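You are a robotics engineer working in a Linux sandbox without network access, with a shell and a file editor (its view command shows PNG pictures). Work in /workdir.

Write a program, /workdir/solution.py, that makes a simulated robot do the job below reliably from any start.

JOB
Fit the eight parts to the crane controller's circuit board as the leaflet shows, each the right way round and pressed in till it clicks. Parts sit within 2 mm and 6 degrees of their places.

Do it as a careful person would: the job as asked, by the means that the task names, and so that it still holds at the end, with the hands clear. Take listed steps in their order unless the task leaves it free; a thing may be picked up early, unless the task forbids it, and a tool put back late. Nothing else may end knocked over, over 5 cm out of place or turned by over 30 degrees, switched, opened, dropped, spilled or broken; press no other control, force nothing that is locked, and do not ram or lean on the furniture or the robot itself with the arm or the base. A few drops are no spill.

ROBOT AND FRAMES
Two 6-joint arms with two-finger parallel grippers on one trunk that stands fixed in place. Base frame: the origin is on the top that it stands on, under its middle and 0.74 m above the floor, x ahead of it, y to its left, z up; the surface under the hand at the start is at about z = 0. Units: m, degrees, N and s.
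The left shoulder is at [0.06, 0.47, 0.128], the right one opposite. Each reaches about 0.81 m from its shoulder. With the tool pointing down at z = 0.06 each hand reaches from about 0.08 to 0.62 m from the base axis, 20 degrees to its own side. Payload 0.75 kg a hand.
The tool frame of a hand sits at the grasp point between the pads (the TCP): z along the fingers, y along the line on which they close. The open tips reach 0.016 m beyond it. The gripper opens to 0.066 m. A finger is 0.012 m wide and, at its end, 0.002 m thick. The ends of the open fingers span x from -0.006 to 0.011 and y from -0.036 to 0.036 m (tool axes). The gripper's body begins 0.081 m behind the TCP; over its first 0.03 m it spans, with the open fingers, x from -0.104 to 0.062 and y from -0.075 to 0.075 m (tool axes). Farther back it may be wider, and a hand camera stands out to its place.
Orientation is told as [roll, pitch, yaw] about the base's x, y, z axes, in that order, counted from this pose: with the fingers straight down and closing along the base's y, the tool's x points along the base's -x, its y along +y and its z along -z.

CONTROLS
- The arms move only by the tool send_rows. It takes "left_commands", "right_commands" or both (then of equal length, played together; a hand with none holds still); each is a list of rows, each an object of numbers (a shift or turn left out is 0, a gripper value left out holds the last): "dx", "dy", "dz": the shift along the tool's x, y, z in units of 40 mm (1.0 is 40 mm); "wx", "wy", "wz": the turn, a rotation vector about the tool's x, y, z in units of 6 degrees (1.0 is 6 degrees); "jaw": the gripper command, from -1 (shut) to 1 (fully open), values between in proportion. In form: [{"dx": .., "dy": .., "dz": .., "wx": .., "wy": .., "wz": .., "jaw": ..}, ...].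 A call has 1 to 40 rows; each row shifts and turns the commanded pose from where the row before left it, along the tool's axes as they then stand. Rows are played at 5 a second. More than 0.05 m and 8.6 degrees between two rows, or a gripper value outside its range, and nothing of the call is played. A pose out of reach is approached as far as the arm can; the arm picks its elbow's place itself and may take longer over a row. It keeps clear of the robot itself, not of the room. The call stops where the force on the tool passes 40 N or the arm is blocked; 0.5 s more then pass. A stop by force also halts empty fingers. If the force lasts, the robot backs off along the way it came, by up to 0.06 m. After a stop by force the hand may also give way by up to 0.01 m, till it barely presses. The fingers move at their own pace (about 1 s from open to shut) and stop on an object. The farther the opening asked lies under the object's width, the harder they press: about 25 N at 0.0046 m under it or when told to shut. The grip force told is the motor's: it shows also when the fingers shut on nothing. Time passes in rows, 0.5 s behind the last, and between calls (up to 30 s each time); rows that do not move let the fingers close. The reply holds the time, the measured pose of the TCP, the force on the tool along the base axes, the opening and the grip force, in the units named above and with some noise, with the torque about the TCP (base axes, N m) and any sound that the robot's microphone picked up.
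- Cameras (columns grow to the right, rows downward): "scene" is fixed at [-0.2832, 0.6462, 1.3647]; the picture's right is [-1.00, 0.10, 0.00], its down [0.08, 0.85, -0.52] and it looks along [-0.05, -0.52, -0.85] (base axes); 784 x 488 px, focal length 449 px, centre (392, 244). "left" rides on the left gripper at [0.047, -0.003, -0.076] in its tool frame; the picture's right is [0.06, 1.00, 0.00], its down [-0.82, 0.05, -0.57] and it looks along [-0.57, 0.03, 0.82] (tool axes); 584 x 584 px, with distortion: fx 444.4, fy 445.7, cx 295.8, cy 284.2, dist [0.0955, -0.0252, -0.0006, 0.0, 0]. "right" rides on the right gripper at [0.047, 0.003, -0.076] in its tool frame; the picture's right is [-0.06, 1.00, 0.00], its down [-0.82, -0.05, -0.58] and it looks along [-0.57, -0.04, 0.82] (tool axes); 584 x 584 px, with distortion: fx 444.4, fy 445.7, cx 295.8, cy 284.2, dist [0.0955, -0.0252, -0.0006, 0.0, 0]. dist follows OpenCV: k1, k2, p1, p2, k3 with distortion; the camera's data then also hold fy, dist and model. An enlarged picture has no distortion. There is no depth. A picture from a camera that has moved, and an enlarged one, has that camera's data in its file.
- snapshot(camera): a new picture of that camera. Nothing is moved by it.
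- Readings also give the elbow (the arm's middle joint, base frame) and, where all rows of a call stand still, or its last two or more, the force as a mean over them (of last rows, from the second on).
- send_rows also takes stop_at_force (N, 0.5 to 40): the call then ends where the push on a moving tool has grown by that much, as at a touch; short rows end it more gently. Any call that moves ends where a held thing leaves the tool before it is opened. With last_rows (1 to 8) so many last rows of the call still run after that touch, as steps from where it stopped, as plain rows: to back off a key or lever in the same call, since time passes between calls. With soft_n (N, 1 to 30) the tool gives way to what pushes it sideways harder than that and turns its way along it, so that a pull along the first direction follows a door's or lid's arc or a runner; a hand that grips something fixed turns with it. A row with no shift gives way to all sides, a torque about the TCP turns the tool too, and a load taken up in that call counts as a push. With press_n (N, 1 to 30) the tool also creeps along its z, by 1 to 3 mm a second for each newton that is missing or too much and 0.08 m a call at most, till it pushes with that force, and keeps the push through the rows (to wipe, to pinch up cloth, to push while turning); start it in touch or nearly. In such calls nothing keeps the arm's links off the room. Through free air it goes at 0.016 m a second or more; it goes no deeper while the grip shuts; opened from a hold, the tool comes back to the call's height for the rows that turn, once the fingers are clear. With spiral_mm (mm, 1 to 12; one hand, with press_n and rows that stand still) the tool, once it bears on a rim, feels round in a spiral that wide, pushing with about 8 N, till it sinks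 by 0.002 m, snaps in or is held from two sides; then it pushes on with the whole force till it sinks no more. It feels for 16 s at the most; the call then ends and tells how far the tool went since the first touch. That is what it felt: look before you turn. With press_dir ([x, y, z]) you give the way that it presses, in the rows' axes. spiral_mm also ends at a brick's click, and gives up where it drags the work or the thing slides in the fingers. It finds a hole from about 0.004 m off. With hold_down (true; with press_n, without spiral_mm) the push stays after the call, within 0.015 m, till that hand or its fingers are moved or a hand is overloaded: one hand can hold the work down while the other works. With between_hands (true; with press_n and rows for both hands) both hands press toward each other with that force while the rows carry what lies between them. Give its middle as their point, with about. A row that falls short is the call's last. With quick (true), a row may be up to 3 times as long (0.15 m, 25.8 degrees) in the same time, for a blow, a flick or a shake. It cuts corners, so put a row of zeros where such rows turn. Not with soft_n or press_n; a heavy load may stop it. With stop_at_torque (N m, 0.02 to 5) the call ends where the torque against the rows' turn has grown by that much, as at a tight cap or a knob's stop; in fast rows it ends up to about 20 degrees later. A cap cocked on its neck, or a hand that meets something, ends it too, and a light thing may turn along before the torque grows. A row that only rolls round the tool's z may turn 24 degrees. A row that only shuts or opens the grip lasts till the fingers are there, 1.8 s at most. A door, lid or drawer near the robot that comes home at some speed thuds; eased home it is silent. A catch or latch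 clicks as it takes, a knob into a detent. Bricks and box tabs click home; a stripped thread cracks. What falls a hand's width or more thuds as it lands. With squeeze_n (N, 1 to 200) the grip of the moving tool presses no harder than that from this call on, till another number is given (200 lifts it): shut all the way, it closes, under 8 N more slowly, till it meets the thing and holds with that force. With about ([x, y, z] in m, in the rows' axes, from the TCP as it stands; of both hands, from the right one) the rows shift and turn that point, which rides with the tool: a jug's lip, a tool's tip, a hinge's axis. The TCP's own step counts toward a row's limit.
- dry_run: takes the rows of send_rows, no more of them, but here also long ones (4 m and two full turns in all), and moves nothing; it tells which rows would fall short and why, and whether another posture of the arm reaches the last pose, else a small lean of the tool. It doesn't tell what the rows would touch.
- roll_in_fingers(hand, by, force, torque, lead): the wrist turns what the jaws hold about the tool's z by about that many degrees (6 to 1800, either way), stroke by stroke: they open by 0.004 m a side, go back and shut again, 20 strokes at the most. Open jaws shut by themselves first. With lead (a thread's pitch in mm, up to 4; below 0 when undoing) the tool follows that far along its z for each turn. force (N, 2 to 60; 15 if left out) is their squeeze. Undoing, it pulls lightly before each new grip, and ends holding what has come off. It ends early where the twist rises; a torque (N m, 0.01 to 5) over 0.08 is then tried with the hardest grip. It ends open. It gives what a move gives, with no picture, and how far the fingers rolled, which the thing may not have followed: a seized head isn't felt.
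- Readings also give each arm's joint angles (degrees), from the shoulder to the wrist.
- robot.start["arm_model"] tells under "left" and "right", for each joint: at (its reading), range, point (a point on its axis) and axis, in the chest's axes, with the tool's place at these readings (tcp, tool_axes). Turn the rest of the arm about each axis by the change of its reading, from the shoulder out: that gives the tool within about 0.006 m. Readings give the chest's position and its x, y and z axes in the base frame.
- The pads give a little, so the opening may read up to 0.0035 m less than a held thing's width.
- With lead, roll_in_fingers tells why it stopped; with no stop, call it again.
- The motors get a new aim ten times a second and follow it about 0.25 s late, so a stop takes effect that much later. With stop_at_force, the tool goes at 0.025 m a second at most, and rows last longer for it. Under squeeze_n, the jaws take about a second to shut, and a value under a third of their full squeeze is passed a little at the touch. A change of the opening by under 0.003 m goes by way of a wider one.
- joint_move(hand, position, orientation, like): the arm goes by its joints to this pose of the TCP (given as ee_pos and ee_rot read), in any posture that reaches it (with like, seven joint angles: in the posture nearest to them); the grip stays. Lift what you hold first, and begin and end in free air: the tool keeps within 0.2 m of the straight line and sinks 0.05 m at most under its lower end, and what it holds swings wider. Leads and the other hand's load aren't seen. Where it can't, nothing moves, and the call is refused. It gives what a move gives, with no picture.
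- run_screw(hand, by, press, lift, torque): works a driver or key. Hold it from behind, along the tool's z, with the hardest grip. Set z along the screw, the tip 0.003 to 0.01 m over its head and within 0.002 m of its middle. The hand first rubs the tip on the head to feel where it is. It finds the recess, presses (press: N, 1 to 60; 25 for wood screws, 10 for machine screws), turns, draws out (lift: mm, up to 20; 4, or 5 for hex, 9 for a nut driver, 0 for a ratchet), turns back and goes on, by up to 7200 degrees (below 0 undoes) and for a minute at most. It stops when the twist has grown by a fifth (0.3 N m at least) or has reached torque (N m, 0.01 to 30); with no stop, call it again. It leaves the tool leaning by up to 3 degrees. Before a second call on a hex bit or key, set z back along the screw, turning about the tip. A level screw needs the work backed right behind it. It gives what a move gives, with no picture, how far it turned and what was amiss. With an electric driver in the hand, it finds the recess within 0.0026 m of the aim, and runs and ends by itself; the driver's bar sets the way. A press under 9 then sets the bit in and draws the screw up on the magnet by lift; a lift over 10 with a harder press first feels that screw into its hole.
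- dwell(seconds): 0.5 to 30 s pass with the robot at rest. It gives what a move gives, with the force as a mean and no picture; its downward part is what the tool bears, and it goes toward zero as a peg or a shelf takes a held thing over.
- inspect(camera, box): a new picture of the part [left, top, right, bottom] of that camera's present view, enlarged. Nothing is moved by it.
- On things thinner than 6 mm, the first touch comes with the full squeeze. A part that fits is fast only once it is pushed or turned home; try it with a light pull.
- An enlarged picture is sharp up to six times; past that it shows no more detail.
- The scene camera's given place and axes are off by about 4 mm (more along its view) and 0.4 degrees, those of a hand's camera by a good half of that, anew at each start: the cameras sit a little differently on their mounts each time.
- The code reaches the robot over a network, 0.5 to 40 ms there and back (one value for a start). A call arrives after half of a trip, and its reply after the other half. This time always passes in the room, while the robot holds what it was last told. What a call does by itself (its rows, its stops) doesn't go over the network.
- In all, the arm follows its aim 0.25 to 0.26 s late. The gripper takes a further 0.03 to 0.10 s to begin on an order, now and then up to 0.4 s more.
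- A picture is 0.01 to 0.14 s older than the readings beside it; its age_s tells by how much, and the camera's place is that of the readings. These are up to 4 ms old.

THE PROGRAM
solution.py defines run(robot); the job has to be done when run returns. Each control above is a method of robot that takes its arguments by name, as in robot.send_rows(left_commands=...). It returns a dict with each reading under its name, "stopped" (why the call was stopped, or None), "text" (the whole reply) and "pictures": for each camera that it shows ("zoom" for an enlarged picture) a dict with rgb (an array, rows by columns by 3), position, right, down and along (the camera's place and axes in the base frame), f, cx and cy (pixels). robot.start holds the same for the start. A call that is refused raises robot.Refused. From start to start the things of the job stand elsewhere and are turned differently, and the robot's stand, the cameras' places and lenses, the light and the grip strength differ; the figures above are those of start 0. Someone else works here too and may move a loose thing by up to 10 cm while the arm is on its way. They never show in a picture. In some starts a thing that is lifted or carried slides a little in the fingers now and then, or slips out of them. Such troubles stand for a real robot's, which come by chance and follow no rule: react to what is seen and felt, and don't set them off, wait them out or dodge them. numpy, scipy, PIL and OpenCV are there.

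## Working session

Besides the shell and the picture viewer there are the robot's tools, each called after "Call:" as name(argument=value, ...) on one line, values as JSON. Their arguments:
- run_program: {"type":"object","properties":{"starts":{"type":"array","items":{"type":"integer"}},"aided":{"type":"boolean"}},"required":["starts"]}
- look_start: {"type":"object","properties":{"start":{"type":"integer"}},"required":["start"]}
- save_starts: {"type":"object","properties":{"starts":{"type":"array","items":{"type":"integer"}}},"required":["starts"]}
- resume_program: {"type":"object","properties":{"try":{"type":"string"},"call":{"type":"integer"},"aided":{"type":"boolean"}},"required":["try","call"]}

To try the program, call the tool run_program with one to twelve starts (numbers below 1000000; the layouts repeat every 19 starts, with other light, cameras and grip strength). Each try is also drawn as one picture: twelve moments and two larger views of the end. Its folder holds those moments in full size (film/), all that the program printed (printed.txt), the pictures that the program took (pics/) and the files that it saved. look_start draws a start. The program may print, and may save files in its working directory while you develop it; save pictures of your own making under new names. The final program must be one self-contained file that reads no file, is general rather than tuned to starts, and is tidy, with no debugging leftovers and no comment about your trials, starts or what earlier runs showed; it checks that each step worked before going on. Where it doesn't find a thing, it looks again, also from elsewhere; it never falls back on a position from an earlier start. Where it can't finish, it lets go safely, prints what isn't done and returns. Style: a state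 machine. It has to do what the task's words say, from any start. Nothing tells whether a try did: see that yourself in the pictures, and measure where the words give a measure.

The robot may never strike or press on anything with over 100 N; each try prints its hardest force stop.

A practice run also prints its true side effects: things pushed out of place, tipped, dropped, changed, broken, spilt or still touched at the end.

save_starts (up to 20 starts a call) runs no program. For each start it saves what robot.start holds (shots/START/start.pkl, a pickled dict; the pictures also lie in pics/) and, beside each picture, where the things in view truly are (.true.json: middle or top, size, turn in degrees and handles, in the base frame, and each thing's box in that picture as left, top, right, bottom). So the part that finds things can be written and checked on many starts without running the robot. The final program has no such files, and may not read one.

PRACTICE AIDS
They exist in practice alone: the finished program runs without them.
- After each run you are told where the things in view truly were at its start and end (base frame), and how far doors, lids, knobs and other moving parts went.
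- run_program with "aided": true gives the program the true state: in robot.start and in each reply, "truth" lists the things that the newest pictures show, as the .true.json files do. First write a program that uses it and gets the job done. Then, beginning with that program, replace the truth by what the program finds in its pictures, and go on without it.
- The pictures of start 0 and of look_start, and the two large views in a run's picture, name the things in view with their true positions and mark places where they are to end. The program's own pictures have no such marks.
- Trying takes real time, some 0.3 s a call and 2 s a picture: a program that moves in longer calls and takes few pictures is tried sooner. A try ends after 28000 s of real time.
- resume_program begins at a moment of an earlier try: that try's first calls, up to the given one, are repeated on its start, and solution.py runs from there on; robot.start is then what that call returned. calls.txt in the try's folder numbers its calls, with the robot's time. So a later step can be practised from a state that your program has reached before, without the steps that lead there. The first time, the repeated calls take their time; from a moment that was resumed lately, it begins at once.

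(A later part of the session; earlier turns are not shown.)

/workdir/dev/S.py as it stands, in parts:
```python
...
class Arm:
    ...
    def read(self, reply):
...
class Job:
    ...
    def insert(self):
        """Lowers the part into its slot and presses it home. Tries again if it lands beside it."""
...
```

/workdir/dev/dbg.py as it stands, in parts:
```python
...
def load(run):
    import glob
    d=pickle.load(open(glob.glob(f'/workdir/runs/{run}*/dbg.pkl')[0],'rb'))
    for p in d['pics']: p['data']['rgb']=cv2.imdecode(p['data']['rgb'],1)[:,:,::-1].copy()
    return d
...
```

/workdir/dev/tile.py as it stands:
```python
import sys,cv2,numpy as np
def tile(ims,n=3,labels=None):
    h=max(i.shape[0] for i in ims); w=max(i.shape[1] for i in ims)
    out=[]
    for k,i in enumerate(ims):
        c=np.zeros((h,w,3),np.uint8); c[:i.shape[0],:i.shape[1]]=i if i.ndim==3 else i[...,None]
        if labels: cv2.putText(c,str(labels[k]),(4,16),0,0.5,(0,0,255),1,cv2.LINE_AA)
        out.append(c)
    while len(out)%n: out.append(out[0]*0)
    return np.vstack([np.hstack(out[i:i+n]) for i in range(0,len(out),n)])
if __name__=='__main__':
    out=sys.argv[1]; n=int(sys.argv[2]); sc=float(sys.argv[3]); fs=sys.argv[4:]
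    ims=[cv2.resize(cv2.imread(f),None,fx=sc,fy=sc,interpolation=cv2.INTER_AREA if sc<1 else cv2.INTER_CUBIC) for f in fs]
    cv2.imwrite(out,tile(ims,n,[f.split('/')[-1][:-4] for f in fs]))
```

```bash
cd /workdir && cat src/c_vision.py src/e_parts.py
```

```text
# ---------------------------------------------------------------- seeing

# Hue, its tolerance, and the ranges of saturation and brightness.
TINTS = {
    "blue": (224, 14, 0.35, 0.95, 0.12, 1), "red": (3, 7, 0.42, 1, 0.15, 1),
    "orange": (28, 4, 0.66, 1, 0.25, 1), "green": (124, 14, 0.35, 0.85, 0.12, 1),
    "rose": (356, 12, 0.33, 0.55, 0.2, 0.8), "yellow": (41, 6, 0.66, 1, 0.25, 1),
    "hole": (36, 10, 0.66, 1, 0.1, 0.7), "black": (0, 180, 0, 0.35, 0, 0.24),
    "slate": (0, 180, 0, 0.35, 0, 0.4), "metal": (40, 180, 0, 0.35, 0.3, 1),
    "white": (40, 180, 0, 0.35, 0.3, 1),
    "board": (138, 20, 0.3, 1, 0.15, 0.9), "cloth": (180, 14, 0.3, 1, 0.1, 0.9)}


def to_hsv(image):
    hsv = cv2.cvtColor(image / 255, cv2.COLOR_RGB2HSV)
    hsv[..., 1] *= 1.04 * hsv[..., 2] / (hsv[..., 2] + 0.04)
    return hsv


def strangeness(hsv, tint):
    """0 where the colours are of this tint, rising ever more slowly as they differ from it."""
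    hue, sat, val = hsv[..., 0], hsv[..., 1], hsv[..., 2]

    def beyond(x, low, high):
        return np.maximum(np.maximum(low - x, x - high), 0)

    off_hue = np.radians(np.maximum(np.abs(wrap(hue - tint[0])) - tint[1], 0)) * sat
    return np.log1p((off_hue ** 2 + beyond(sat, *tint[2:4]) ** 2) * (val / (val + 0.1) / 0.07) ** 2
                    + (beyond(np.sqrt(val), tint[4] ** 0.5, tint[5] ** 0.5) / 0.045) ** 2)


def sample(image, uv, border=cv2.BORDER_REPLICATE):
    uv = uv.astype(np.float32)
    return cv2.remap(image, uv[..., 0], uv[..., 1], cv2.INTER_LINEAR, borderMode=border)


class Picture:
    """A picture without distortion. `free` marks where nothing known hides the view."""

    def __init__(self, data, camera, gains=1.0):
        self.camera, self.f, self.middle = camera, data["f"], np.array([data["cx"], data["cy"]])
        self.image = (data["rgb"] * gains).astype(np.float32)
        self.free = np.full(self.image.shape[:2], 255, np.uint8)
        if "dist" in data:
            ideal = np.array([[self.f, 0, data["cx"]], [0, self.f, data["cy"]], [0, 0, 1]])
            lens = ideal.copy()
            lens[1, 1] = data["fy"]
            self.image, self.free = (cv2.undistort(a, lens, np.array(data["dist"], float), None, ideal)
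                                     for a in (self.image, self.free))
        self.free = cv2.erode((self.free == 255).astype(np.uint8), np.ones((7, 7)), borderValue=0)
        self.maps = {}

    def blurred(self, sigma):
        sigma = round(sigma * 4) / 4
        if sigma not in self.maps:
            self.maps[sigma] = cv2.GaussianBlur(self.image, (0, 0), sigma)
        return self.maps[sigma]

    def unlike(self, material):
        """For each pixel, how strange its colour would be on this material."""
        if material not in self.maps:
            self.maps[material] = strangeness(to_hsv(self.blurred(1.0)), TINTS[material])
        return self.maps[material]

    def project(self, local):
        return local[..., :2] / np.maximum(local[..., 2:], 1) * self.f + self.middle

    def pixel(self, points):
        return self.project(carry(inv(self.camera), points))

    def rays(self, uv):
        """Rays through these pixels in the base frame, one unit deep."""
        local = np.concatenate([(uv - self.middle) / self.f, np.ones(uv.shape[:-1] + (1,))], -1)
        return local @ self.camera[:3, :3].T

    def at_height(self, uv, height):
        rays, eye = self.rays(uv), self.camera[:3, 3]
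        return eye + rays * (height - eye[2]) / np.minimum(rays[..., 2:], -1e-3)

    def scale(self, point):
        """Pixels to the mm at this point."""
        return self.f / max(carry(inv(self.camera), point)[2], 20)

    def shows(self, uv):
        flat = uv.reshape(-1, 1, 2)
        if not len(flat):
            return np.zeros(uv.shape[:-1], bool)
        size = np.array(self.free.shape[::-1]) - 1
        index = np.clip(np.round(flat[:, 0]), 0, size).astype(int)
        return self.free[index[:, 1], index[:, 0]].reshape(uv.shape[:-1]) > 0

    def without(self, solids, margin=1.0):
        """The same picture with these solids, widened by `margin`, marked as hidden."""
        other = copy.copy(self)
        other.free = self.free.copy()
        for corners in solids:
            local = carry(inv(self.camera), corners)
            if local[:, 2].max() > 20:
                local[:, 2] = np.maximum(local[:, 2], 8)
                outline = cv2.convexHull(np.clip(self.project(local), -3e4, 3e4).astype(np.int32))
                cv2.fillConvexPoly(other.free, outline, 0)
                cv2.polylines(other.free, [outline], True, 0, int(2 * margin * self.f / local[:, 2].max()) + 3)
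        return other


def white_balance(pictures):
    """The gains for red, green and blue that make the table in these pictures a middle grey."""
    colours = np.vstack([picture.blurred(1.5)[picture.free > 0][::7] for picture in pictures])
    _, sat, val = to_hsv(colours[None])[0].T
    grey = colours[(sat < 0.14) & (val > 0.3) & (val < 0.95)]
    if len(grey) < 500:
        return np.ones(3)
    return np.median(grey[:, 1:2] / grey, 0) * [1, 1, 0.97] * 150 / np.median(grey[:, 1])


class Edges:
    """The points on a shape's edges that a picture shows, and the materials on their two sides."""

    def __init__(self, shape, picture, m, aside=1.5):
        points = carry(m, shape.points)
        depth, uv = carry(inv(picture.camera), points)[:, 2], picture.pixel(points)
        tangent = picture.pixel(points + 0.1 * shape.along @ m[:3, :3].T) - uv
        keep = np.flatnonzero((depth > 15) & picture.shows(uv)
                              & (norm(tangent, axis=1) * depth / picture.f > 0.02))
        eye = carry(inv(m), picture.camera[:3, 3])

        def cast(pixels):
            return shape.cast(eye, picture.rays(pixels) @ m[:3, :3])

        keep = keep[cast(uv[keep])[0] > depth[keep] - 0.15]
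        across = unit(tangent[keep, ::-1] * [1, -1])
        (_, a, normal_a), (_, b, normal_b) = (cast(uv[keep] + s * aside * across) for s in (-1, 1))
        a, b = shape.material[a], shape.material[b]
        clear = (a != b) | ((a != "ground") & ((normal_a * normal_b).sum(1) < 0.6))
        self.points, self.uv = shape.points[keep[clear]], uv[keep[clear]]
        self.across, self.sides = across[clear], (a[clear], b[clear])


def steepest(picture, uv, across, reach, blur, sides=None):
    """How far along `across` the nearest clear step in colour lies, and how clear it is (0 to 1).

    With `sides`, a step counts only as far as it leads from the one material to the other.
    """
    pitch = max(0.5, blur / 2)
    offsets = np.arange(-int(reach / pitch) - 4, int(reach / pitch) + 5) * pitch
    spots = uv[:, None] + across[:, None] * offsets[:, None]
    profile = sample(picture.blurred(blur), spots)
    slope = norm(profile[:, 4:-2] - profile[:, 2:-4], axis=2) / (2 * pitch)
    slope *= np.sqrt(130 / (profile[:, 3:-3].mean(2) + 20))
    inner, offsets = slope[:, 1:-1], offsets[4:-4]
    clear = np.clip(inner * blur / 6, 0, 1) * ((inner >= slope[:, :-2]) & (inner > slope[:, 2:]))
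    if sides is not None:
        strange, step = np.zeros((2,) + inner.shape)
        for material in TINTS.keys() & set(np.concatenate(sides)):
            unlike = sample(picture.unlike(material), spots)
            a, b = (1.0 * (side == material)[:, None] for side in sides)
            strange += a * unlike[:, :-8] + b * unlike[:, 8:]
            step += (a - b) * (unlike[:, 8:] - unlike[:, :-8])
        clear *= np.exp(-strange / 5) * (0.5 + 0.5 * np.tanh(step + 0.3))
    merit = clear * inner ** 0.25 * np.exp(-0.7 * (offsets / reach) ** 2)
    best, rows = merit.argmax(1), np.arange(len(uv))
    a, b, c = (slope[rows, best + k] for k in range(3))
    fine = np.clip((a - c) / np.minimum(a - 2 * b + c, -1e-6) / 2, -0.5, 0.5)
    return offsets[best] + pitch * fine, clear[rows, best]


class Fit:
    """Moves a shape till its edges lie on those in some pictures.

    spread: how far the pose may be expected to differ from the first one, as turns and shifts
    about the given axes. The last picture counts as taken from exactly where its camera is
    held to be; the others may lie a little off.
    """

    def __init__(self, shape, pictures, start, spread=(30, 30, 30, 30, 30, 30), axes=np.eye(3)):
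        self.shape, self.pictures, self.pose, self.expected = shape, pictures, start, start
        both = np.kron(np.eye(2), axes)
        self.prior = both @ np.diag(1 / np.square(spread, dtype=float)) @ both.T
        self.offsets = np.zeros((len(pictures), 3))
        self.certainty, self.support, self.count = self.prior, 0.0, 0

    def seen_in(self, k):
        return shift(self.offsets[k]) @ self.pose

    def scale(self, k):
        return self.pictures[k].scale(carry(self.pose, self.shape.centre))

    def by_edges(self, *reaches):
        for reach in reaches:
            edges = [Edges(self.shape, p, self.seen_in(k)) for k, p in enumerate(self.pictures)]
            for _ in range(2):
                marks = []
                for k, (picture, e) in enumerate(zip(self.pictures, edges)):
                    if len(e.points):
                        pixels = max(2.0, reach * self.scale(k))
                        uv = picture.pixel(carry(self.seen_in(k), e.points))
                        off, weight = steepest(picture, uv, e.across, pixels, max(0.75, pixels / 5), e.sides)
                        marks.append((k, e.points, e.across, (uv * e.across).sum(1) + off, weight,
                                      pixels / 2.5))
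                self.solve(marks)
        return self

    def solve(self, marks):
        count = len(self.pictures)
        looseness = np.repeat([0.8] * (count - 1) + [0.01], 3)
        for _ in range(3):
            normal = np.diag(np.r_[np.zeros(6), 1 / looseness ** 2])
            normal[:6, :6] = self.prior
            pull = normal @ np.r_[step_between(self.pose, self.expected, self.shape.centre),
                                  -self.offsets.ravel()]
            self.support, self.count = 0.0, 0
            for k, points, across, goal, weight, tolerance in marks:
                picture, m = self.pictures[k], self.seen_in(k)
                points = carry(m, points)
                local = carry(inv(picture.camera), points)
                miss = goal - (picture.project(local) * across).sum(1)
                slope = (np.c_[across, -(across * local[:, :2]).sum(1) / local[:, 2]]
                         * (picture.f / local[:, 2:])) @ picture.camera[:3, :3].T
                jacobian = np.zeros((len(miss), len(pull)))
                jacobian[:, :3] = np.radians(np.cross(points - carry(m, self.shape.centre), slope))
                jacobian[:, 3:6] = jacobian[:, 6 + 3 * k:9 + 3 * k] = slope
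                weight = weight / (1 + (miss / tolerance) ** 2) ** 2
                self.support, self.count = self.support + weight.sum(), self.count + len(miss)
                weight = weight / (1 + (0.25 * self.scale(k)) ** 2 + tolerance ** 2)
                normal += jacobian.T @ (jacobian * weight[:, None])
                pull += jacobian.T @ (weight * miss)
            step = np.linalg.solve(normal, pull)
            self.pose = nudge(self.pose, step[:6], self.shape.centre)
            self.offsets += step[6:].reshape(-1, 3)
            self.certainty = normal[:6, :6]

    @property
    def quality(self):
        """The share of the edge points that found their edge."""
        return self.support / max(self.count, 20)


def finger_mount(picture, mount, width):
    """The camera's pose in the tool frame, corrected by where the picture shows the fingers."""
    points, along = [], []
    for side in (-1, 1):
        tip, root = finger_section(0, width, side), finger_section(1, width, side)
        for a, b, spots in ((tip[2], root[2], np.linspace(0.05, 0.6, 14)),
                            (tip[0], tip[1], np.linspace(0.15, 0.85, 10)),
                            (tip[0], root[0], np.linspace(0.05, 1, 18))):
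            points += [a + (b - a) * k for k in spots]
            along += [unit(b - a)] * len(spots)
    points, along = np.array(points), np.array(along)
    picture.image, picture.maps = np.sqrt(np.minimum(picture.image, 130)) * 16, {}

    def pixels(move, where):
        return picture.project(carry(inv(shift(move) @ mount), where))

    def refine(move, stages):
        for reach, blur in stages:
            uv = pixels(move, points)
            across = unit((pixels(move, points + 0.1 * along) - uv)[:, ::-1] * [1, -1])
            off, weight = steepest(picture, uv, across, reach, blur)
            found = least_squares(lambda x: (((pixels(x, points) - uv) * across).sum(1) - off) * weight,
                                  move, loss="cauchy", f_scale=reach / 4)
            move = found.x
        return (weight * (np.abs(found.fun) < 0.8)).mean(), move

    stages = ((22, 3), (14, 2), (8, 1.5), (4, 1), (2.5, 0.75))
    quality, move = max((refine(np.array([x, y, 0.0]), stages) for x in (-3, 0, 3) for y in (-2, 2)),
                        key=lambda tried: tried[0])
    return shift(move) @ mount, quality


def board_guesses(picture):
    """Rough poses of the board, from laying its plan over the green in the picture."""
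    pitch = 2.0
    green = (np.exp(-picture.unlike("board")) - 0.4) * picture.free
    centre = picture.at_height(picture.middle, BOARD_HEIGHT)
    steps = np.arange(-130, 131) * pitch
    grid = np.dstack(np.meshgrid(steps, steps) + (np.zeros((len(steps),) * 2),))
    plan = np.full((76, 110), -0.6, np.float32)
    for corners, material in BOARD_SOLIDS[:1] + BOARD_SOLIDS[2:]:
        outline = cv2.convexHull(np.round(corners[:, :2] / pitch + [54.5, 37.5]).astype(np.int32))
        cv2.fillConvexPoly(plan, outline, 1.0 if material in ("board", "green") else -1.0)
    found = []
    for yaw in range(-180, 180, 4):
        m = pose(spin(yaw * Z), centre)
        flat = sample(green.astype(np.float32), picture.pixel(carry(m, grid)), cv2.BORDER_CONSTANT)
        _, merit, _, (u, v) = cv2.minMaxLoc(cv2.matchTemplate(flat, plan, cv2.TM_CCORR))
        found.append((merit, yaw, m @ shift([(u + 54.5 - 130) * pitch, (v + 37.5 - 130) * pitch, 0])))
    found.sort(key=lambda guess: -guess[0])
    other = next(guess for guess in found if abs(wrap(guess[1] - found[0][1])) > 150)
    return [found[0][2], other[2]]


# ---------------------------------------------------------------- telling how a part lies

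def traits(colours, signs, areas, seen=1.0):
    """Maps of half the size by which a picture and a drawing are compared.

    They hold the direction of the edges in `colours`, the way each of `signs` rises, and `areas`.
    """
    def slopes(image):
        return [cv2.Sobel(image.astype(np.float32), -1, *order, scale=1 / 8) for order in ((1, 0), (0, 1))]

    x, y = slopes(colours)
    xx, xy, yy = (x * x).sum(2), (x * y).sum(2), (y * y).sum(2)
    maps = [m / (xx + yy + 0.002) for m in (xx - yy, 2 * xy)]
    for sign, area in zip(signs, areas):
        x, y = slopes(sign)
        maps += [m / np.sqrt(x * x + y * y + 0.06) for m in (x, y)] + [0.3 * area]
    return np.array([cv2.GaussianBlur((m * seen).astype(np.float32), (0, 0), 1.4)[::2, ::2] for m in maps])


def drawn_traits(kind, eye, rays):
    _, solid, normal = kind.cast(eye, rays.reshape(-1, 3))
    material = kind.material[solid].reshape(rays.shape[:2])
    masks = [material == m for m in kind.marked]
    colours = np.dstack([0.1 * normal.reshape(rays.shape), 0.1 * (material == "ground")] + masks)
    return traits(colours, masks, masks)


def seen_traits(kind, picture, uv):
    blurred = picture.blurred(max(0.75, 0.4 * norm(uv[0, 1] - uv[0, 0])))
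    unlike = [sample(picture.unlike(m), uv) for m in kind.marked]
    return traits(np.sqrt(sample(blurred, uv) / 40), [-u for u in unlike],
                  [np.maximum(1 - u, -1.5) for u in unlike], picture.shows(uv))


def square(count, pitch, depth):
    steps = (np.arange(count) - count / 2) * pitch
    return np.dstack(np.meshgrid(steps, steps) + (np.full((count, count), depth),))


class Drawings:
    """Drawings of a part, ready to be slid over a picture's traits of twice their size."""

    def __init__(self, maps):
        self.cells, self.size = maps.shape[-1], (2 * maps.shape[-1],) * 2
        self.spectra = np.empty((2 * self.cells, self.cells + 1) + maps.shape[:2], np.complex64)
        for k, drawing in enumerate(maps):
            self.spectra[:, :, k] = np.conj(rfft2(drawing.astype(np.float32), self.size)).transpose(1, 2, 0)
        self.weights = 0.4 * np.square(maps).sum((1, 2, 3), np.float32)[:, None, None]

    def merits(self, maps):
        """For each drawing, its merit at each shift; the middle one is no shift."""
        product = (self.spectra @ rfft2(maps).transpose(1, 2, 0)[..., None])[..., 0].transpose(2, 0, 1)
        return irfft2(product, self.size)[:, :self.cells + 1, :self.cells + 1] - self.weights


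class Outlines:
    """How a kind of part looks from all round, and the ways it can lie."""

    FAR, CELLS = 160.0, 32

    def __init__(self, kind, count=360):
        k = np.arange(count) + 0.5
        z, around = 1 - 2 * k / count, k * np.pi * (3 - 5 ** 0.5)
        self.sights = np.c_[np.sqrt(1 - z * z) * np.cos(around), np.sqrt(1 - z * z) * np.sin(around), z]
        self.rots = np.array([align(sight, Z) for sight in self.sights])
        self.cell = 2.2 * kind.radius / self.CELLS
        rays = square(2 * self.CELLS, self.cell / 2, self.FAR)
        self.maps = np.array([drawn_traits(kind, kind.centre - sight * self.FAR, rays @ rot)
                              for sight, rot in zip(self.sights, self.rots)], np.float16)
        self.rests = []
        for down in kind.faces[:, :3]:
            rot = align(down, -Z)
            rocked = spin(np.c_[ring(8), np.zeros(8)] * 3) @ rot
            heights = -((kind.hull - kind.weight) @ np.r_[rocked[:, 2], rot[2:]].T).min(0)
            if heights[:-1].min() > heights[-1] and all(
                    kind.apart(align(other[2], Z), align(-down, Z)) > 5 for other in self.rests):
                self.rests.append(rot)


def outlines_of(kind):
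    kind.outlines = kind.outlines or Outlines(kind)
    return kind.outlines


class Matches:
    """How well each outline of a part, at each roll, suits one picture near a point, and where."""

    def __init__(self, kind, drawings, picture, point):
        self.outlines = outlines = outlines_of(kind)
        self.eye, cells = picture.camera[:3, 3], outlines.CELLS
        far = norm(point - self.eye)
        self.frame = align(picture.camera[:3, 2], point - self.eye) @ picture.camera[:3, :3]
        self.frames = self.frame @ spin(np.outer(np.arange(0, 360, 10), Z))
        grid = square(4 * cells, outlines.cell / 2, far)
        moves = square(cells + 2, outlines.cell, far)[1:, 1:].reshape(-1, 3)
        merits, rays = [], []
        for frame in self.frames:
            found = drawings.merits(seen_traits(kind, picture, picture.pixel(self.eye + grid @ frame.T)))
            found = found.reshape(len(found), -1)
            merits.append(found.max(1))
            rays.append(unit(moves[found.argmax(1)] @ frame.T))
        self.merits, self.rays = np.array(merits), np.array(rays)

    def rotations(self):
        return (self.frames[:, None] @ self.outlines.rots).reshape(-1, 3, 3)

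    def at(self, rots):
        """The merits of these rotations of the part, and the rays to where its centre would be."""
        local = self.frame.T @ rots
        sight = (local[:, 2] @ self.outlines.sights.T).argmax(1)
        roll = local @ np.swapaxes(self.outlines.rots[sight], 1, 2)
        roll = np.degrees(np.arctan2(roll[:, 1, 0] - roll[:, 0, 1], roll[:, 0, 0] + roll[:, 1, 1]))
        roll = np.round(roll / 10).astype(int) % len(self.frames)
        return self.merits[roll, sight], self.rays[roll, sight]


def guesses(kind, matches, rots, near, count):
    """The poses, well apart, among these rotations that all the pictures favour."""
    merits, rays = zip(*(m.at(rots) for m in matches))
    across = np.eye(3) - np.array(rays)[..., None] * np.array(rays)[..., None, :]
    eyes = np.array([m.eye for m in matches])[:, None, :, None]
    centres = np.linalg.solve(across.sum(0) + 0.01 * np.eye(3), (across @ eyes).sum(0) + 0.01 * near[:, None])
    misses = norm((across @ (centres - eyes))[..., 0], axis=-1)
    merits = (np.array(merits) - 0.3 * np.max(merits) * (1 - np.exp(-(misses / 5) ** 2))).sum(0)
    found = []
    for k in np.argsort(-merits)[:1500]:
        if len(found) < count and all(kind.apart(rots[k], other[:3, :3]) > 24 for other in found):
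            found.append(pose(rots[k], centres[k, :, 0] - rots[k] @ kind.centre))
    return found


def likeness(kind, picture, m):
    """How well a pose explains a picture: edges found and looked for (mm), and area of wrong colour."""
    centre = carry(m, kind.centre)
    scale, pitch = picture.scale(centre), kind.radius / 26
    uv = square(56, pitch, 0)[..., :2] * scale + picture.pixel(centre)
    hit = kind.cast(carry(inv(m), picture.camera[:3, 3]), picture.rays(uv.reshape(-1, 2)) @ m[:3, :3])[1]
    material = np.where(picture.shows(uv), kind.material[hit].reshape(uv.shape[:2]), "ground")
    unlike = np.concatenate([sample(picture.unlike(name), uv)[material == name] for name in kind.materials])
    edges = Edges(kind, picture, m, 0.25 * scale)
    if not len(edges.points):
        return np.zeros(6)
    off, weight = steepest(picture, edges.uv, edges.across, max(2, 0.6 * scale), max(0.75, 0.12 * scale), edges.sides)
    found = weight * np.exp(-(off / max(0.8, 0.3 * scale)) ** 2)
    sure = (edges.sides[0] != edges.sides[1]) & np.isin(edges.sides, kind.marked).any(0)
    return np.array([found[sure].sum(), sure.sum(), found[~sure].sum(), (~sure).sum(),
                     np.minimum(unlike, 3).sum() * pitch ** 2, len(unlike) * pitch ** 2])


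WEIGHTS = np.array([2.0, -0.5, 2.0, -0.3, -0.1, 0.1])


class Sighting:
    """The likeliest pose of a part, with its lead over the next and the share of its edges found."""

    def __init__(self, kind, m, merit, lead, quality):
        self.kind, self.pose, self.merit, self.lead, self.quality = kind, m, merit, lead, quality


def recognise(kind, pictures, point, room):
    """Tells how the part lies that these pictures show near a point."""
    drawings = Drawings(outlines_of(kind).maps)
    matches = [Matches(kind, drawings, picture, point) for picture in pictures]
    lying = (spin(np.outer(np.arange(0, 360, 5), Z))[None]
             @ np.array(outlines_of(kind).rests)[:, None]).reshape(-1, 3, 3)
    tried = []

    def attempt(start, tilt):
        fit = Fit(kind, pictures, start, (tilt, tilt, 30, 8, 8, 8)).by_edges(3, 2, 1.2, 0.6)
        signs = np.mean([likeness(kind, picture, fit.seen_in(k)) for k, picture in enumerate(pictures)], 0)
        adrift = 8 * max(abs(room.hovering(kind, fit.pose)) - 5, 0)
        tried.append((signs @ WEIGHTS - adrift - 4 * (tilt > 1), fit.pose, signs[0] / max(signs[1], 30), tilt))
        DEBUG.on or DEBUG.tried.append((tried[-1], signs, adrift, start, fit))  #DBG

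    for rots, count, tilt in ((lying, 5, 0.5), (matches[-1].rotations(), 6, 30)):
        for start in guesses(kind, matches, rots, point, count):
            attempt(start, tilt)
    _, m, _, tilt = max(tried, key=lambda t: t[0])
    if kind.twins == 1:
        attempt(m @ pose(spin(180 * Z)), tilt)
    merit, m, quality, _ = max(tried, key=lambda t: t[0])
    rival = max([t[0] for t in tried if kind.apart(t[1][:3, :3], m[:3, :3]) > 25], default=0)
    return Sighting(kind, m, merit, merit - rival, quality)


def relocate(kind, picture, expected, spread, axes=np.eye(3)):
    """Finds a part that lies about as expected, give or take `spread` about these axes."""
    eye, centre, cells = picture.camera[:3, 3], carry(expected, kind.centre), 44
    far, cell = norm(centre - eye), 2.2 * kind.radius / cells
    frame = align(picture.camera[:3, 2], centre - eye) @ picture.camera[:3, :3]
    turns = [np.zeros(3)] + [way * axes[:, k] for k in range(3)
                             for turn in np.arange(8, 2 * spread[k], 8) for way in (-turn, turn)]
    poses = [nudge(expected, np.r_[turn, 0, 0, 0], kind.centre) for turn in turns]
    rays = square(2 * cells, cell / 2, far) @ frame.T
    drawings = Drawings(np.array([drawn_traits(kind, carry(inv(m), eye), rays @ m[:3, :3]) for m in poses]))
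    merits = drawings.merits(seen_traits(kind, picture, picture.pixel(eye + square(4 * cells, cell / 2, far) @ frame.T)))
    doubt = axes @ np.diag(np.square(spread[3:], dtype=float)) @ axes.T
    weights = inv(frame[:, :2].T @ doubt @ frame[:, :2] + np.eye(2))
    moves = square(cells + 2, cell, 0)[1:, 1:, :2]
    merits -= 0.02 * np.ptp(merits) * ((moves @ weights) * moves).sum(-1)
    tried = []
    for m, merit in zip(poses, merits):
        peaks = merit == cv2.dilate(merit, np.ones((5, 5)))
        tried += [(value, shift(doubt @ frame[:, :2] @ weights @ move) @ m)
                  for value, move in zip(merit[peaks], moves[peaks])]
    found = []
    for start in [expected] + [m for _, m in sorted(tried, key=lambda t: -t[0])[:3]]:
        fit = Fit(kind, [picture], expected, spread, axes)
        fit.pose = start
        fit.by_edges(2.2, 1.5, 1.0, 0.6, 0.5)
        signs, off = likeness(kind, picture, fit.pose), step_between(expected, fit.pose, kind.centre)
        found.append(Sighting(kind, fit.pose, signs @ WEIGHTS - 2 * off @ fit.prior @ off, 0, signs[0] / max(signs[1], 30)))
    return max(found, key=lambda sighting: sighting.merit)
```

```bash
cd /workdir && cat dev/dbg.py dev/x_run.py dev/lg.sh dev/show.py; ls runs/019_start2 | head -30
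```

```text
import pickle,numpy as np,cv2,time
np.set_printoptions(precision=2,suppress=True,linewidth=200)
tried=[]; moves=[]; pics=[]; on=False; robot=None; notes=[]; calls=0; truth={}; clock=0.0
def slim(r): return {k:v for k,v in r.items() if k not in('pictures','truth')}
class Counted:
    def __init__(s,r): s._r=r; s.start=r.start; s.Refused=r.Refused; take(r.start)
    def __getattr__(s,n):
        f=getattr(s._r,n)
        def g(**k):
            global calls
            calls+=1; r=f(**k); take(r); return r
        return g
def take(r):
    global clock,last_truth
    clock=r.get('time',clock)
    if r.get('pictures') and r.get('truth') is not None: last_truth=r['truth']
last_truth=None
def begin(r):
    global on,robot
    on=True; robot=Counted(r); return robot
def say(*a):
    print('[%d %.0fs]'%(calls,clock),*[('%.2f'%x if isinstance(x,(float,np.floating)) else x) for x in a],file=open('log.txt','a'))
def sent(arm,last,rows,options):
    if on: moves.append(dict(side=arm.side,call=calls,cmd=np.array(last),q=arm.q.copy(),opt=options,n=len(rows),r=slim(arm.reply),lag=arm.lag.copy(),aim=getattr(arm,'aim',None)))
def picture(arm,data,pic):
    pic.index=len(pics)
    if on: pics.append(dict(side=arm.side,call=calls,data=dict(data,rgb=cv2.imencode('.jpg',data['rgb'][:,:,::-1],[cv2.IMWRITE_JPEG_QUALITY,97,cv2.IMWRITE_JPEG_SAMPLING_FACTOR,cv2.IMWRITE_JPEG_SAMPLING_FACTOR_444])[1]),q=arm.q.copy(),gains=arm.gains,width=arm.width,camera=pic.camera,tool=arm.tool,time=arm.reply['time'],truth=last_truth))
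def note(tag,**k):
    if on: notes.append(dict(tag=tag,pic=len(pics)-1,call=calls,**k))
def save():
    import resource; say('memory',resource.getrusage(0).ru_maxrss//1024,'cpu',time.process_time())
    pickle.dump(dict(moves=moves,pics=pics,notes=notes,start=slim(robot.start)),open('dbg.pkl','wb'))
def load(run):
    import glob
    d=pickle.load(open(glob.glob(f'/workdir/runs/{run}*/dbg.pkl')[0],'rb'))
    for p in d['pics']: p['data']['rgb']=cv2.imdecode(p['data']['rgb'],1)[:,:,::-1].copy()
    return d
def repic(S,p):
    return S.Picture(p['data'],p['camera'],p.get('gains',1.)).without([S.carry(p['tool'],c) for c in S.finger_solids(p['width'])])
def bgr(pic,gamma=.8,mask=True):
    im=(255*(np.clip(pic.image[:,:,::-1],0,255)/255.)**gamma).astype(np.uint8).copy()
    if mask: im[pic.free==0]=im[pic.free==0]//2+np.uint8([60,0,0])
    return im
def draw(S,shape,pic,m,col=(0,255,255),im=None,gamma=.8):
    if im is None: im=bgr(pic,gamma)
    for u in S.Edges(shape,pic,m).uv: cv2.circle(im,tuple(np.round(u*16).astype(int)),14,col,-1,cv2.LINE_AA,4)
    return im

def true_near(name,point):
    T=[t for t in last_truth or [] if 'tilt' in t and t['size'][0]<.06]
    if not T: return None
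    t=min(T,key=lambda t:np.linalg.norm(np.array(t['centre'])*1000-point))
    return t['name'][:6],np.array(t['centre'])*1000,t['yaw'],t['tilt']
def sighted(seen,best,thing,job,pictures,kinds):
    import S
    note('examine',pics=[p.index for p in pictures[-3:]],point=thing.point,kinds=[k.name for k in kinds],board=job.room.board)
    if best: note('part',kind=best.kind.name,pose=best.pose,quality=best.quality,thing=thing.point,n=0)
    else: note('none',kind=thing.kind.name,thing=thing.point)
    say('seen',[s and (s.kind.name[:6],round(s.merit),round(s.lead),round(float(s.quality),2)) for s in seen],
        best and (S.carry(best.pose,best.kind.centre).round(),round(S.heading(best.pose[:3,0])),round(S.angle(best.pose[:3,2],S.Z)),'low %.1f'%S.carry(best.pose,best.kind.hull)[:,2].min()),'TRUE',true_near('',thing.point))
def planned(job):
    import S
    p=job.plan; say('plan',job.slot.kind.name,p.arm.side,'fits' if p.fits else 'down at %s rest %d'%(p.goal[:3,3].round(),S.angle(p.resting[:3,2],S.Z)),'width',p.width,p.opening,'slant',round(S.angle((p.start@p.grasp)[:3,2],-S.Z)),round(S.angle((p.goal@p.grasp)[:3,2],-S.Z)),'' if p.fits else 'roll %d'%S.angle(p.goal[2,:3],p.resting[2,:3]))
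class P(pickle.Pickler):
    def persistent_id(s,o):
        import S
        if o is robot: return 'robot'
        if isinstance(o,S.Kind): return o.name
class U(pickle.Unpickler):
    def persistent_load(s,i):
        import S
        return robot if i=='robot' else next(k for k in S.KINDS if k.name==i)
def checkpoint(job):
    if on: P(open('job%d.pkl'%calls,'wb')).dump(job)
def restore(path):
    global calls
    import re; calls=int(re.findall(r'job(\d+)',path)[-1]); return U(open(path,'rb')).load()
resume_from=None
def resume(job,state):
    if resume_from:
        job=restore(resume_from); return job,job.pick
    return job,state
def trouble(t,T):
    import traceback
    say('TROUBLE',t,'' if isinstance(t,T) else 'BUG '+traceback.format_exc()[-600:])


_run = run
def run(robot):
    try:
        _run(DEBUG.begin(robot))
    finally:
        DEBUG.save()
#!/bin/bash
# lg.sh run [grep pattern]
grep -v -e '-- ' -e push -e sight_board /workdir/runs/$1*/log.txt | sed 's/array//g; s/np.float64//g; s/  */ /g' | grep -E "${2:-.}" | cut -c1-${3:-220}
"""show.py run first last [step] : tiles pictures with their overlays"""
import sys; sys.path.insert(0,'/workdir/dev')
import dbg,S
from S import *
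from tile import tile
K={k.name:k for k in KINDS}
d=dbg.load(sys.argv[1]); a,b=int(sys.argv[2]),int(sys.argv[3]); size=int(sys.argv[4]) if len(sys.argv)>4 else 400; ims=[]; lab=[]
for i,p in enumerate(d['pics']):
    if not a<=p['call']<=b: continue
    pic=dbg.repic(S,p); im=dbg.bgr(pic,.8,False); hull=[]
    for n in d['notes']:
        if n['pic']!=i: continue
        if n['tag']=='part': dbg.draw(S,K[n['kind']],pic,n['pose'],im=im); hull=[carry(n['pose'],K[n['kind']].hull)]
        if n['tag']=='hover':
            room=Room()
            for s,f in zip(room.slots,n['filled']): s.filled=f
            room.refresh(); dbg.draw(S,room.board_shape,pic.without(hull),n['pose'],(255,0,255),im=im)
    ims.append(cv2.resize(im,(size,size),interpolation=cv2.INTER_AREA)); lab.append('%d %s'%(p['call'],p['side'][0]))
cv2.imwrite('/tmp/o.png',tile(ims,min(len(ims),1900//size),lab))
calls.txt
dbg.pkl
film
film.png
job120.pkl
job145.pkl
job164.pkl
job201.pkl
job216.pkl
job271.pkl
job330.pkl
job365.pkl
job418.pkl
job442.pkl
job467.pkl
job90.pkl
log.txt
pics
printed.txt
solution.py
```

```bash
cd /workdir && dev/lg.sh 019_start2 '^\[(27[0-9]|28[0-9]|29[0-9]|3[0-3][0-9]) ' 200; timeout 200 python dev/show.py 019_start2 280 318 460; python - <<'E'
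import sys; sys.path.insert(0,'/workdir/dev')
import dbg, numpy as np, pickle
d=pickle.load(open('/workdir/runs/019_start2/dbg.pkl','rb'))
for m in d['moves']:
    if 278<=m['call']<=300:
        r=m['r']; s=m['side']
        print(m['call'],m['n'],np.array(r[s+'_ee_pos'])*1000,r[s+'_ft_force'],'cmd-q',(m['cmd']-m['q']).round(2),'q',m['q'].round(1),[k for k in r if 'reach' in k or 'keep' in k])
E
```

```text
[271 424s] board 0.51 757 [ 0.11 -0.34 0.08 0.39 0.94 0.09]
[271 424s] checked motor 0.70 [-0.12 -0.09 0.38 -0.19 0.04 0.87] True ('motor ', ([267., -84., 37.]), -89.0, 0)
[271 424s] plan motor driver left fits width 14 29 slant 0 0 
[274 431s] relocated 0.75 385.46 [-0.44 -0.13 0.25 -0.85 -2.25 1.25]
[276 434s] reach [ 2.65 -1.55 0.4 ] [ 0.8 -1.5 3.1]
[278 436s] reach [-0.73 0.27 -0.6 ] [ 1.1 -0.8 2.5]
[279 438s] gripped 13.20 14
[281 439s] held 0.81 292.52 [ 0.12 -0.18 -0.54 0.21 -0.3 0.74]
[284 445s] held 0.65 254.50 [ 0.25 1.16 0.13 0.33 -0.13 -0.27]
[284 445s] board 0.46 495 [-0.05 -0.11 0.15 -0.06 2.02 -0.93]
[292 456s] dipped [-0.61 0.37 -0.3 -7.15 -2.3 6.6 ] [ 3.5 -16.8 3. ] None
[294 457s] held 0.66 243.34 [-0.19 -0.64 -0.04 -0.27 0.06 0.27]
[294 457s] board 0.47 586 [ 0.03 0.03 0.01 -1.01 1.8 -0.7 ]
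[302 468s] dipped [ 0.1 -0.55 0.84 8.39 4.17 3.72] [ 3.8 -13. 1.2] None
[314 476s] held 0.65 263.33 [ 1.63 -0.24 0.07 -0.07 -0.57 -0.49]
[314 476s] board 0.46 409 [ 0.12 0.04 0.01 -1.36 1.47 -0.52]
[314 476s] pressed [-1.57 -0.97 0.73 9.94 -3.82 -0.26]
[318 480s] board 0.51 691 [ 0.05 -0.11 0.04 -1.36 1.57 -1.03]
[318 480s] checked motor 0.14 [ 1.14 0.8 0.97 0.38 0.15 -4.09] False ('motor ', ([221., -89., 37.]), -90.0, 0)
[318 480s] TROUBLE the motor driver is not to be seen in its slot 
[326 496s] candidates red [228. -98.] 0.30 black [ 210. -158.] 0.17 black [ 362. -335.] 0.12 black [265. -50.] 0.10 black [218. -58.] 0.09 black [ 408. -498.] 0.08 black [ 140. -340.] 0.08 green [222.
[330 502s] seen [('motor ', 307, 39, 0.62)] (([220., -89., 37.]), -89, 0, 'low 25.2') TRUE ('motor ', ([221., -89., 37.]), -90.0, 0)
[330 502s] plan motor driver right fits width 14 29 slant 0 0 
[332 510s] relocated 0.70 481.45 [-0.04 -0.32 0.05 -0.07 -0.4 0.13]
[336 515s] reach [-0.26 0.81 0.1 ] [0.4 1.9 3.8]
[337 516s] gripped 13.10 14
[339 518s] held 0.78 364.56 [-0.1 -1.21 0.05 -0.21 0.35 0.17]
278 4 [188.7 185.8  33.9] [1.1, -0.8, 2.5] cmd-q [ 0.08  0.27 -0.49 -0.2  -0.11  0.09] q [ 64.7   2.4 127.4   2.   47.6 -30. ] []
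279 1 [188.5 186.5  32.3] [-0.3, 2.0, 2.3] cmd-q [ 0.06  0.   -0.53 -0.12 -0.12 -0.08] q [ 64.7   2.7 127.4   1.9  47.6 -29.9] []
280 5 [187.6 186.7  68.7] [0.0, -0.3, -5.6] cmd-q [-0.02 -0.87 -1.54  0.02  0.15 -0.13] q [ 64.8  -2.  124.7   1.9  54.7 -29.7] []
282 18 [202.1 -91.3 107.6] [-3.0, 14.4, -2.0] cmd-q [ 0.31  0.22 -2.71  0.09  0.76 -0.27] q [  75.4   51.6   30.8    1.3   94.8 -105.9] []
283 4 [201.9 -90.7  69.4] [5.5, -21.4, 0.9] cmd-q [-0.02 -1.83 -1.31  0.04  0.34 -0.06] q [  75.4   51.5   38.4    1.2   88.2 -105.9] []
285 2 [201.2 -89.8  85.1] [-0.4, -2.9, -4.9] cmd-q [-0.31 -1.72 -2.4   0.01  0.7  -0.12] q [  74.9   50.7   36.9    2.7   90.1 -105.9] []
286 4 [201.1 -87.1  77.2] [-0.2, 1.3, -4.4] cmd-q [ 0.01 -1.24 -2.28 -0.06  0.49  0.07] q [  74.9   50.8   38.2    2.5   89.6 -106. ] []
287 4 [200.9 -86.8  77.4] [-4.2, 16.7, -2.9] cmd-q [ 0.01 -0.21 -1.75 -0.05  0.53 -0.08] q [  74.9   50.4   39.     2.6   89.1 -105.9] []
288 4 [200.4 -85.8  74.2] [-2.0, 6.2, 1.0] cmd-q [ 0.01  0.45 -2.36 -0.09  0.93  0.05] q [  74.9   50.    40.4    2.7   88.1 -106. ] []
289 4 [197.2 -85.   64.7] [0.8, -4.1, 6.1] cmd-q [-0.19  0.9  -2.57 -0.46  1.21 -0.01] q [  75.1   50.1   41.9    3.    86.9 -105.9] []
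290 4 [193.3 -84.8  57.4] [-4.4, 10.3, 9.2] cmd-q [-0.9   1.06 -1.78 -0.63  0.62 -0.07] q [  75.5   50.4   42.7    2.8   86.3 -105.9] []
291 4 [193.8 -85.3  57.3] [0.0, -7.8, 18.2] cmd-q [-1.3   1.55 -1.52 -0.94  0.65 -0.01] q [  75.4   50.2   43.2    2.9   85.7 -105.9] []
292 5 [194.9 -92.3  64.6] [3.5, -16.8, 3.0] cmd-q [-0.02 -1.   -1.42 -0.15  0.35 -0.05] q [  75.5   50.    42.2    3.1   84.8 -105.8] []
293 2 [194.6 -90.9  73.6] [-0.7, 3.2, -5.2] cmd-q [-0.02 -1.02 -2.85  0.09  0.97  0.05] q [  75.5   49.8   40.9    3.    86.7 -105.8] []
295 1 [201.7 -87.2  88.3] [-4.3, 10.9, -2.6] cmd-q [-0.29  0.43 -3.66 -0.06  1.25 -0.2 ] q [  75.1   49.6   38.4    2.    89.7 -105.8] []
296 4 [200.7 -84.5  80.3] [-3.3, 12.1, -1.0] cmd-q [ 0.02  0.3  -2.25 -0.13  0.41 -0.04] q [  75.    49.7   39.6    2.1   89.3 -105.8] []
297 4 [199.8 -82.4  67.6] [-1.3, 5.3, 1.9] cmd-q [ 0.02  0.08 -1.73 -0.15  0.33  0.08] q [  75.    50.6   40.4    2.3   88.9 -105.9] []
298 4 [197.2 -82.2  66.9] [-0.6, 1.8, 2.4] cmd-q [ 0.04  0.55 -2.08  0.03  0.74 -0.09] q [  75.3   50.1   41.5    2.1   88.2 -105.8] []
299 4 [208.1 -78.   59.3] [1.8, 4.9, 1.6] cmd-q [ 0.91  0.6  -1.84  0.26  0.62 -0.19] q [  74.2   50.4   42.3    1.8   87.6 -105.6] []
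300 4 [207.7 -78.2  57.2] [3.8, -1.2, 8.4] cmd-q [ 1.33  0.56 -1.1   0.76  0.2  -0.15] q [  74.5   50.6   42.4    1.3   87.4 -105.4] []
```

View /tmp/o.png

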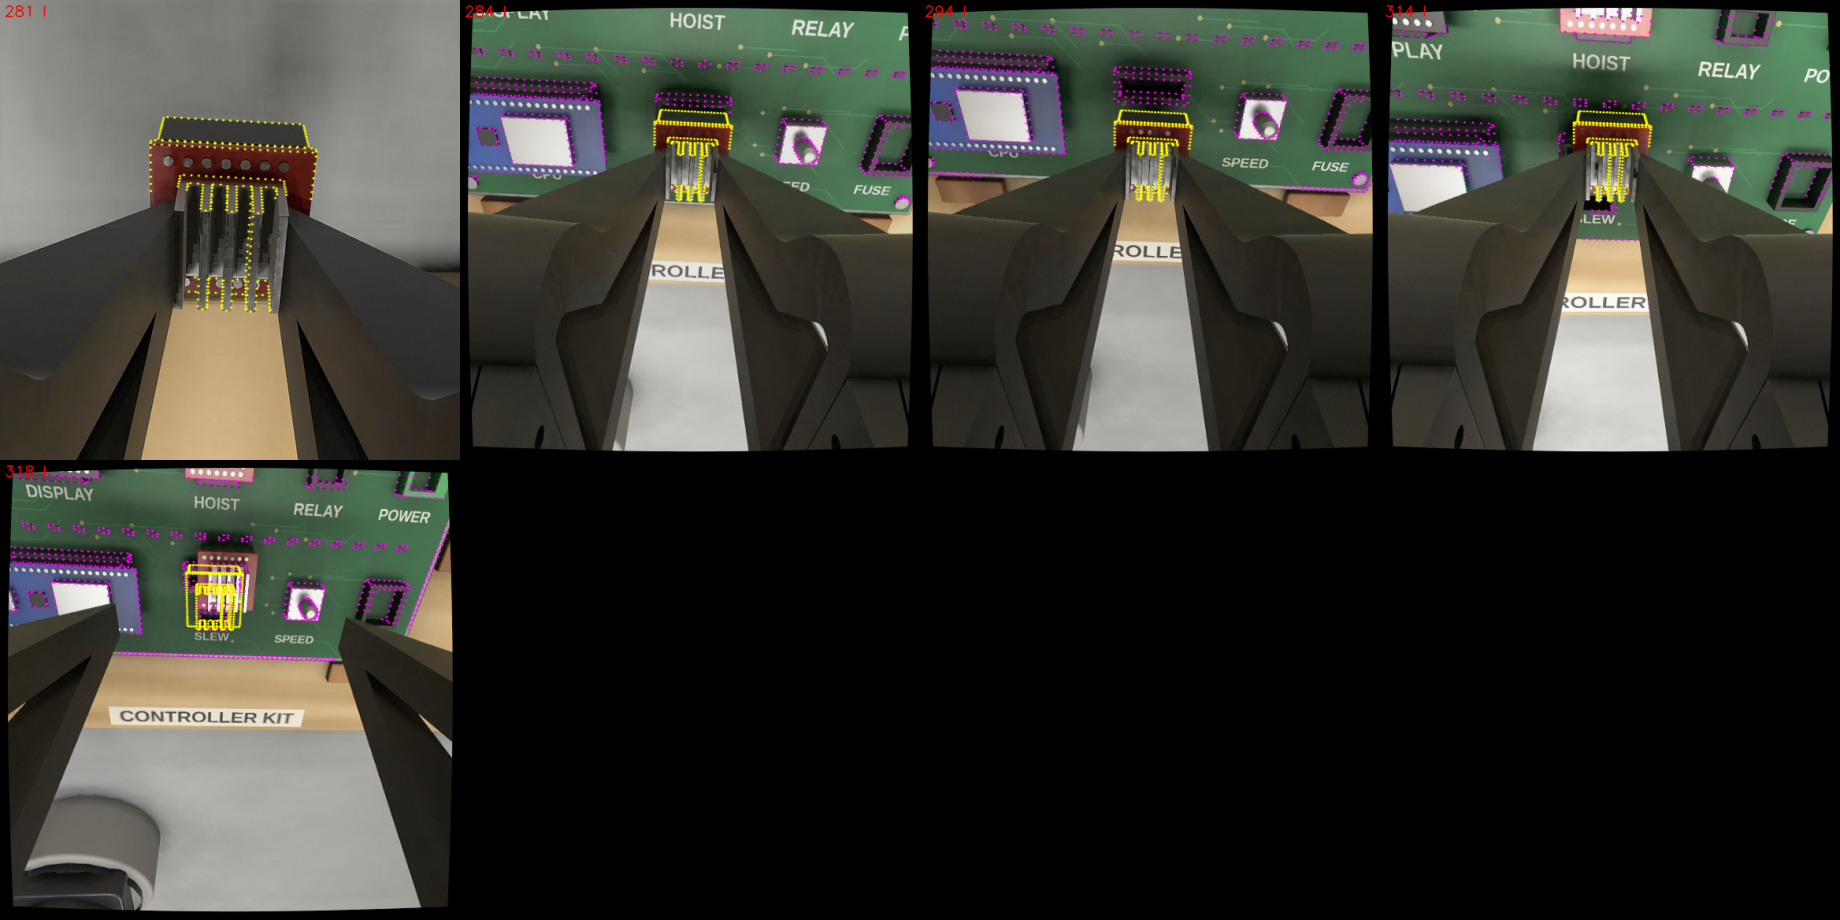

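```bash
cd /workdir && cat > dev/dipstat.py <<'E'
import sys,glob,re,pickle,numpy as np
np.set_printoptions(precision=1,suppress=True,linewidth=200)
rows=[]
for run in sum([sorted(glob.glob('/workdir/runs/%s*'%a)) for a in sys.argv[1:]],[]):
    try: d=pickle.load(open(run+'/dbg.pkl','rb'))
    except Exception as e: continue
    mv={m['call']:m for m in d['moves']}; n=0; name=''
    L=open(run+'/log.txt').read().splitlines()
    for l in L:
        c=int(l[1:].split()[0]) if re.match(r'\[\d+ ',l) else 0
        if '-- line_up' in l: n=0
        if ' plan ' in l: name=l.split(' plan ')[1][:7]
        if '-- insert' in l: c0=c
        if 'dipped' in l and c in mv:
            v=np.array(re.findall(r'\[([^\]]*)\]',l)[1].split(),float); m=mv[c]; s=m['side']
            zs=[mv[k]['r'][s+'_ee_pos'][2]*1000 for k in range(c0+1,c+1) if k in mv]
            p=np.array(m['r'][s+'_ee_pos'])*1000
            rows.append((np.hypot(p[0]-60,abs(p[1]-(470 if s=='left' else -470))),m['q'][2],n,np.hypot(*v[3:5]),v[5],c-c0,zs[0]-min(zs[:-1] or zs),run[-11:],c,name,s[0])); n+=1
rows.sort()
R=np.array([r[:7] for r in rows])
for a,b in ((0,350),(350,420),(420,470),(470,520),(520,560),(560,700)):
    k=(R[:,0]>=a)&(R[:,0]<b)
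    if k.any(): print(a,b,'n',k.sum(),'first',(R[k,2]==0).sum(),'elbow',R[k,1].mean().round(),'miss med/90/max',np.percentile(R[k,3],[50,90,100]),'calls',R[k,5].mean().round(1),'sank',np.percentile(R[k,6],[50,90,100]))
for r in rows:
    if r[3]>2.5 or r[6]>8: print(np.array(r[:7]),r[7:])
E
timeout 300 python dev/dipstat.py 014 015 016 017 018 019
```

```text
0 350 n 2 first 2 elbow 118.0 miss med/90/max [0.3 0.4 0.4] calls 3.5 sank [0. 0. 0.]
350 420 n 28 first 24 elbow 105.0 miss med/90/max [0.5 1.9 2.9] calls 5.5 sank [0.  1.3 2. ]
420 470 n 23 first 23 elbow 90.0 miss med/90/max [0.5 0.8 1.1] calls 5.3 sank [0.  0.9 4.7]
470 520 n 21 first 18 elbow 75.0 miss med/90/max [0.6 1.8 2.5] calls 5.1 sank [0.  2.9 9.2]
520 560 n 20 first 17 elbow 60.0 miss med/90/max [0.5 2.  2.9] calls 6.1 sank [ 0.6  6.9 14.5]
560 700 n 7 first 6 elbow 45.0 miss med/90/max [0.4 8.3 9.4] calls 7.9 sank [10.6 29.1 31.1]
[375.9 109.1   0.    2.6   6.4   8.    0. ] ('/019_start8', 451, 'cartrid', 'r')
[406.6  99.3   0.    2.9   9.2   6.    0. ] ('/019_start4', 384, 'speed k', 'r')
[503.7  70.    0.    0.2   1.3   8.    9.2] ('/019_start9', 202, 'motor d', 'r')
[530.3  63.9   0.    2.9   7.2   8.    2.1] ('/017_start1', 168, 'motor d', 'l')
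[553.6  48.5   0.    0.8   3.8   8.   14.5] ('/016_start0', 150, 'display', 'r')
[556.9  47.8   0.    0.3   0.2   8.   14.5] ('/017_start0', 166, 'motor d', 'l')
[566.8  48.2   0.    0.3   1.2   8.   19.7] ('017_start14', 234, 'motor d', 'l')
[569.5  50.6   0.    0.4   4.    8.   10.6] ('/019_start8', 359, 'relay l', 'l')
[576.3  42.4   1.    9.4   3.7   8.   31.1] ('/019_start2', 302, 'motor d', 'l')
[578.3  42.2   0.    7.5   6.6   8.   27.8] ('/019_start2', 292, 'motor d', 'l')
```

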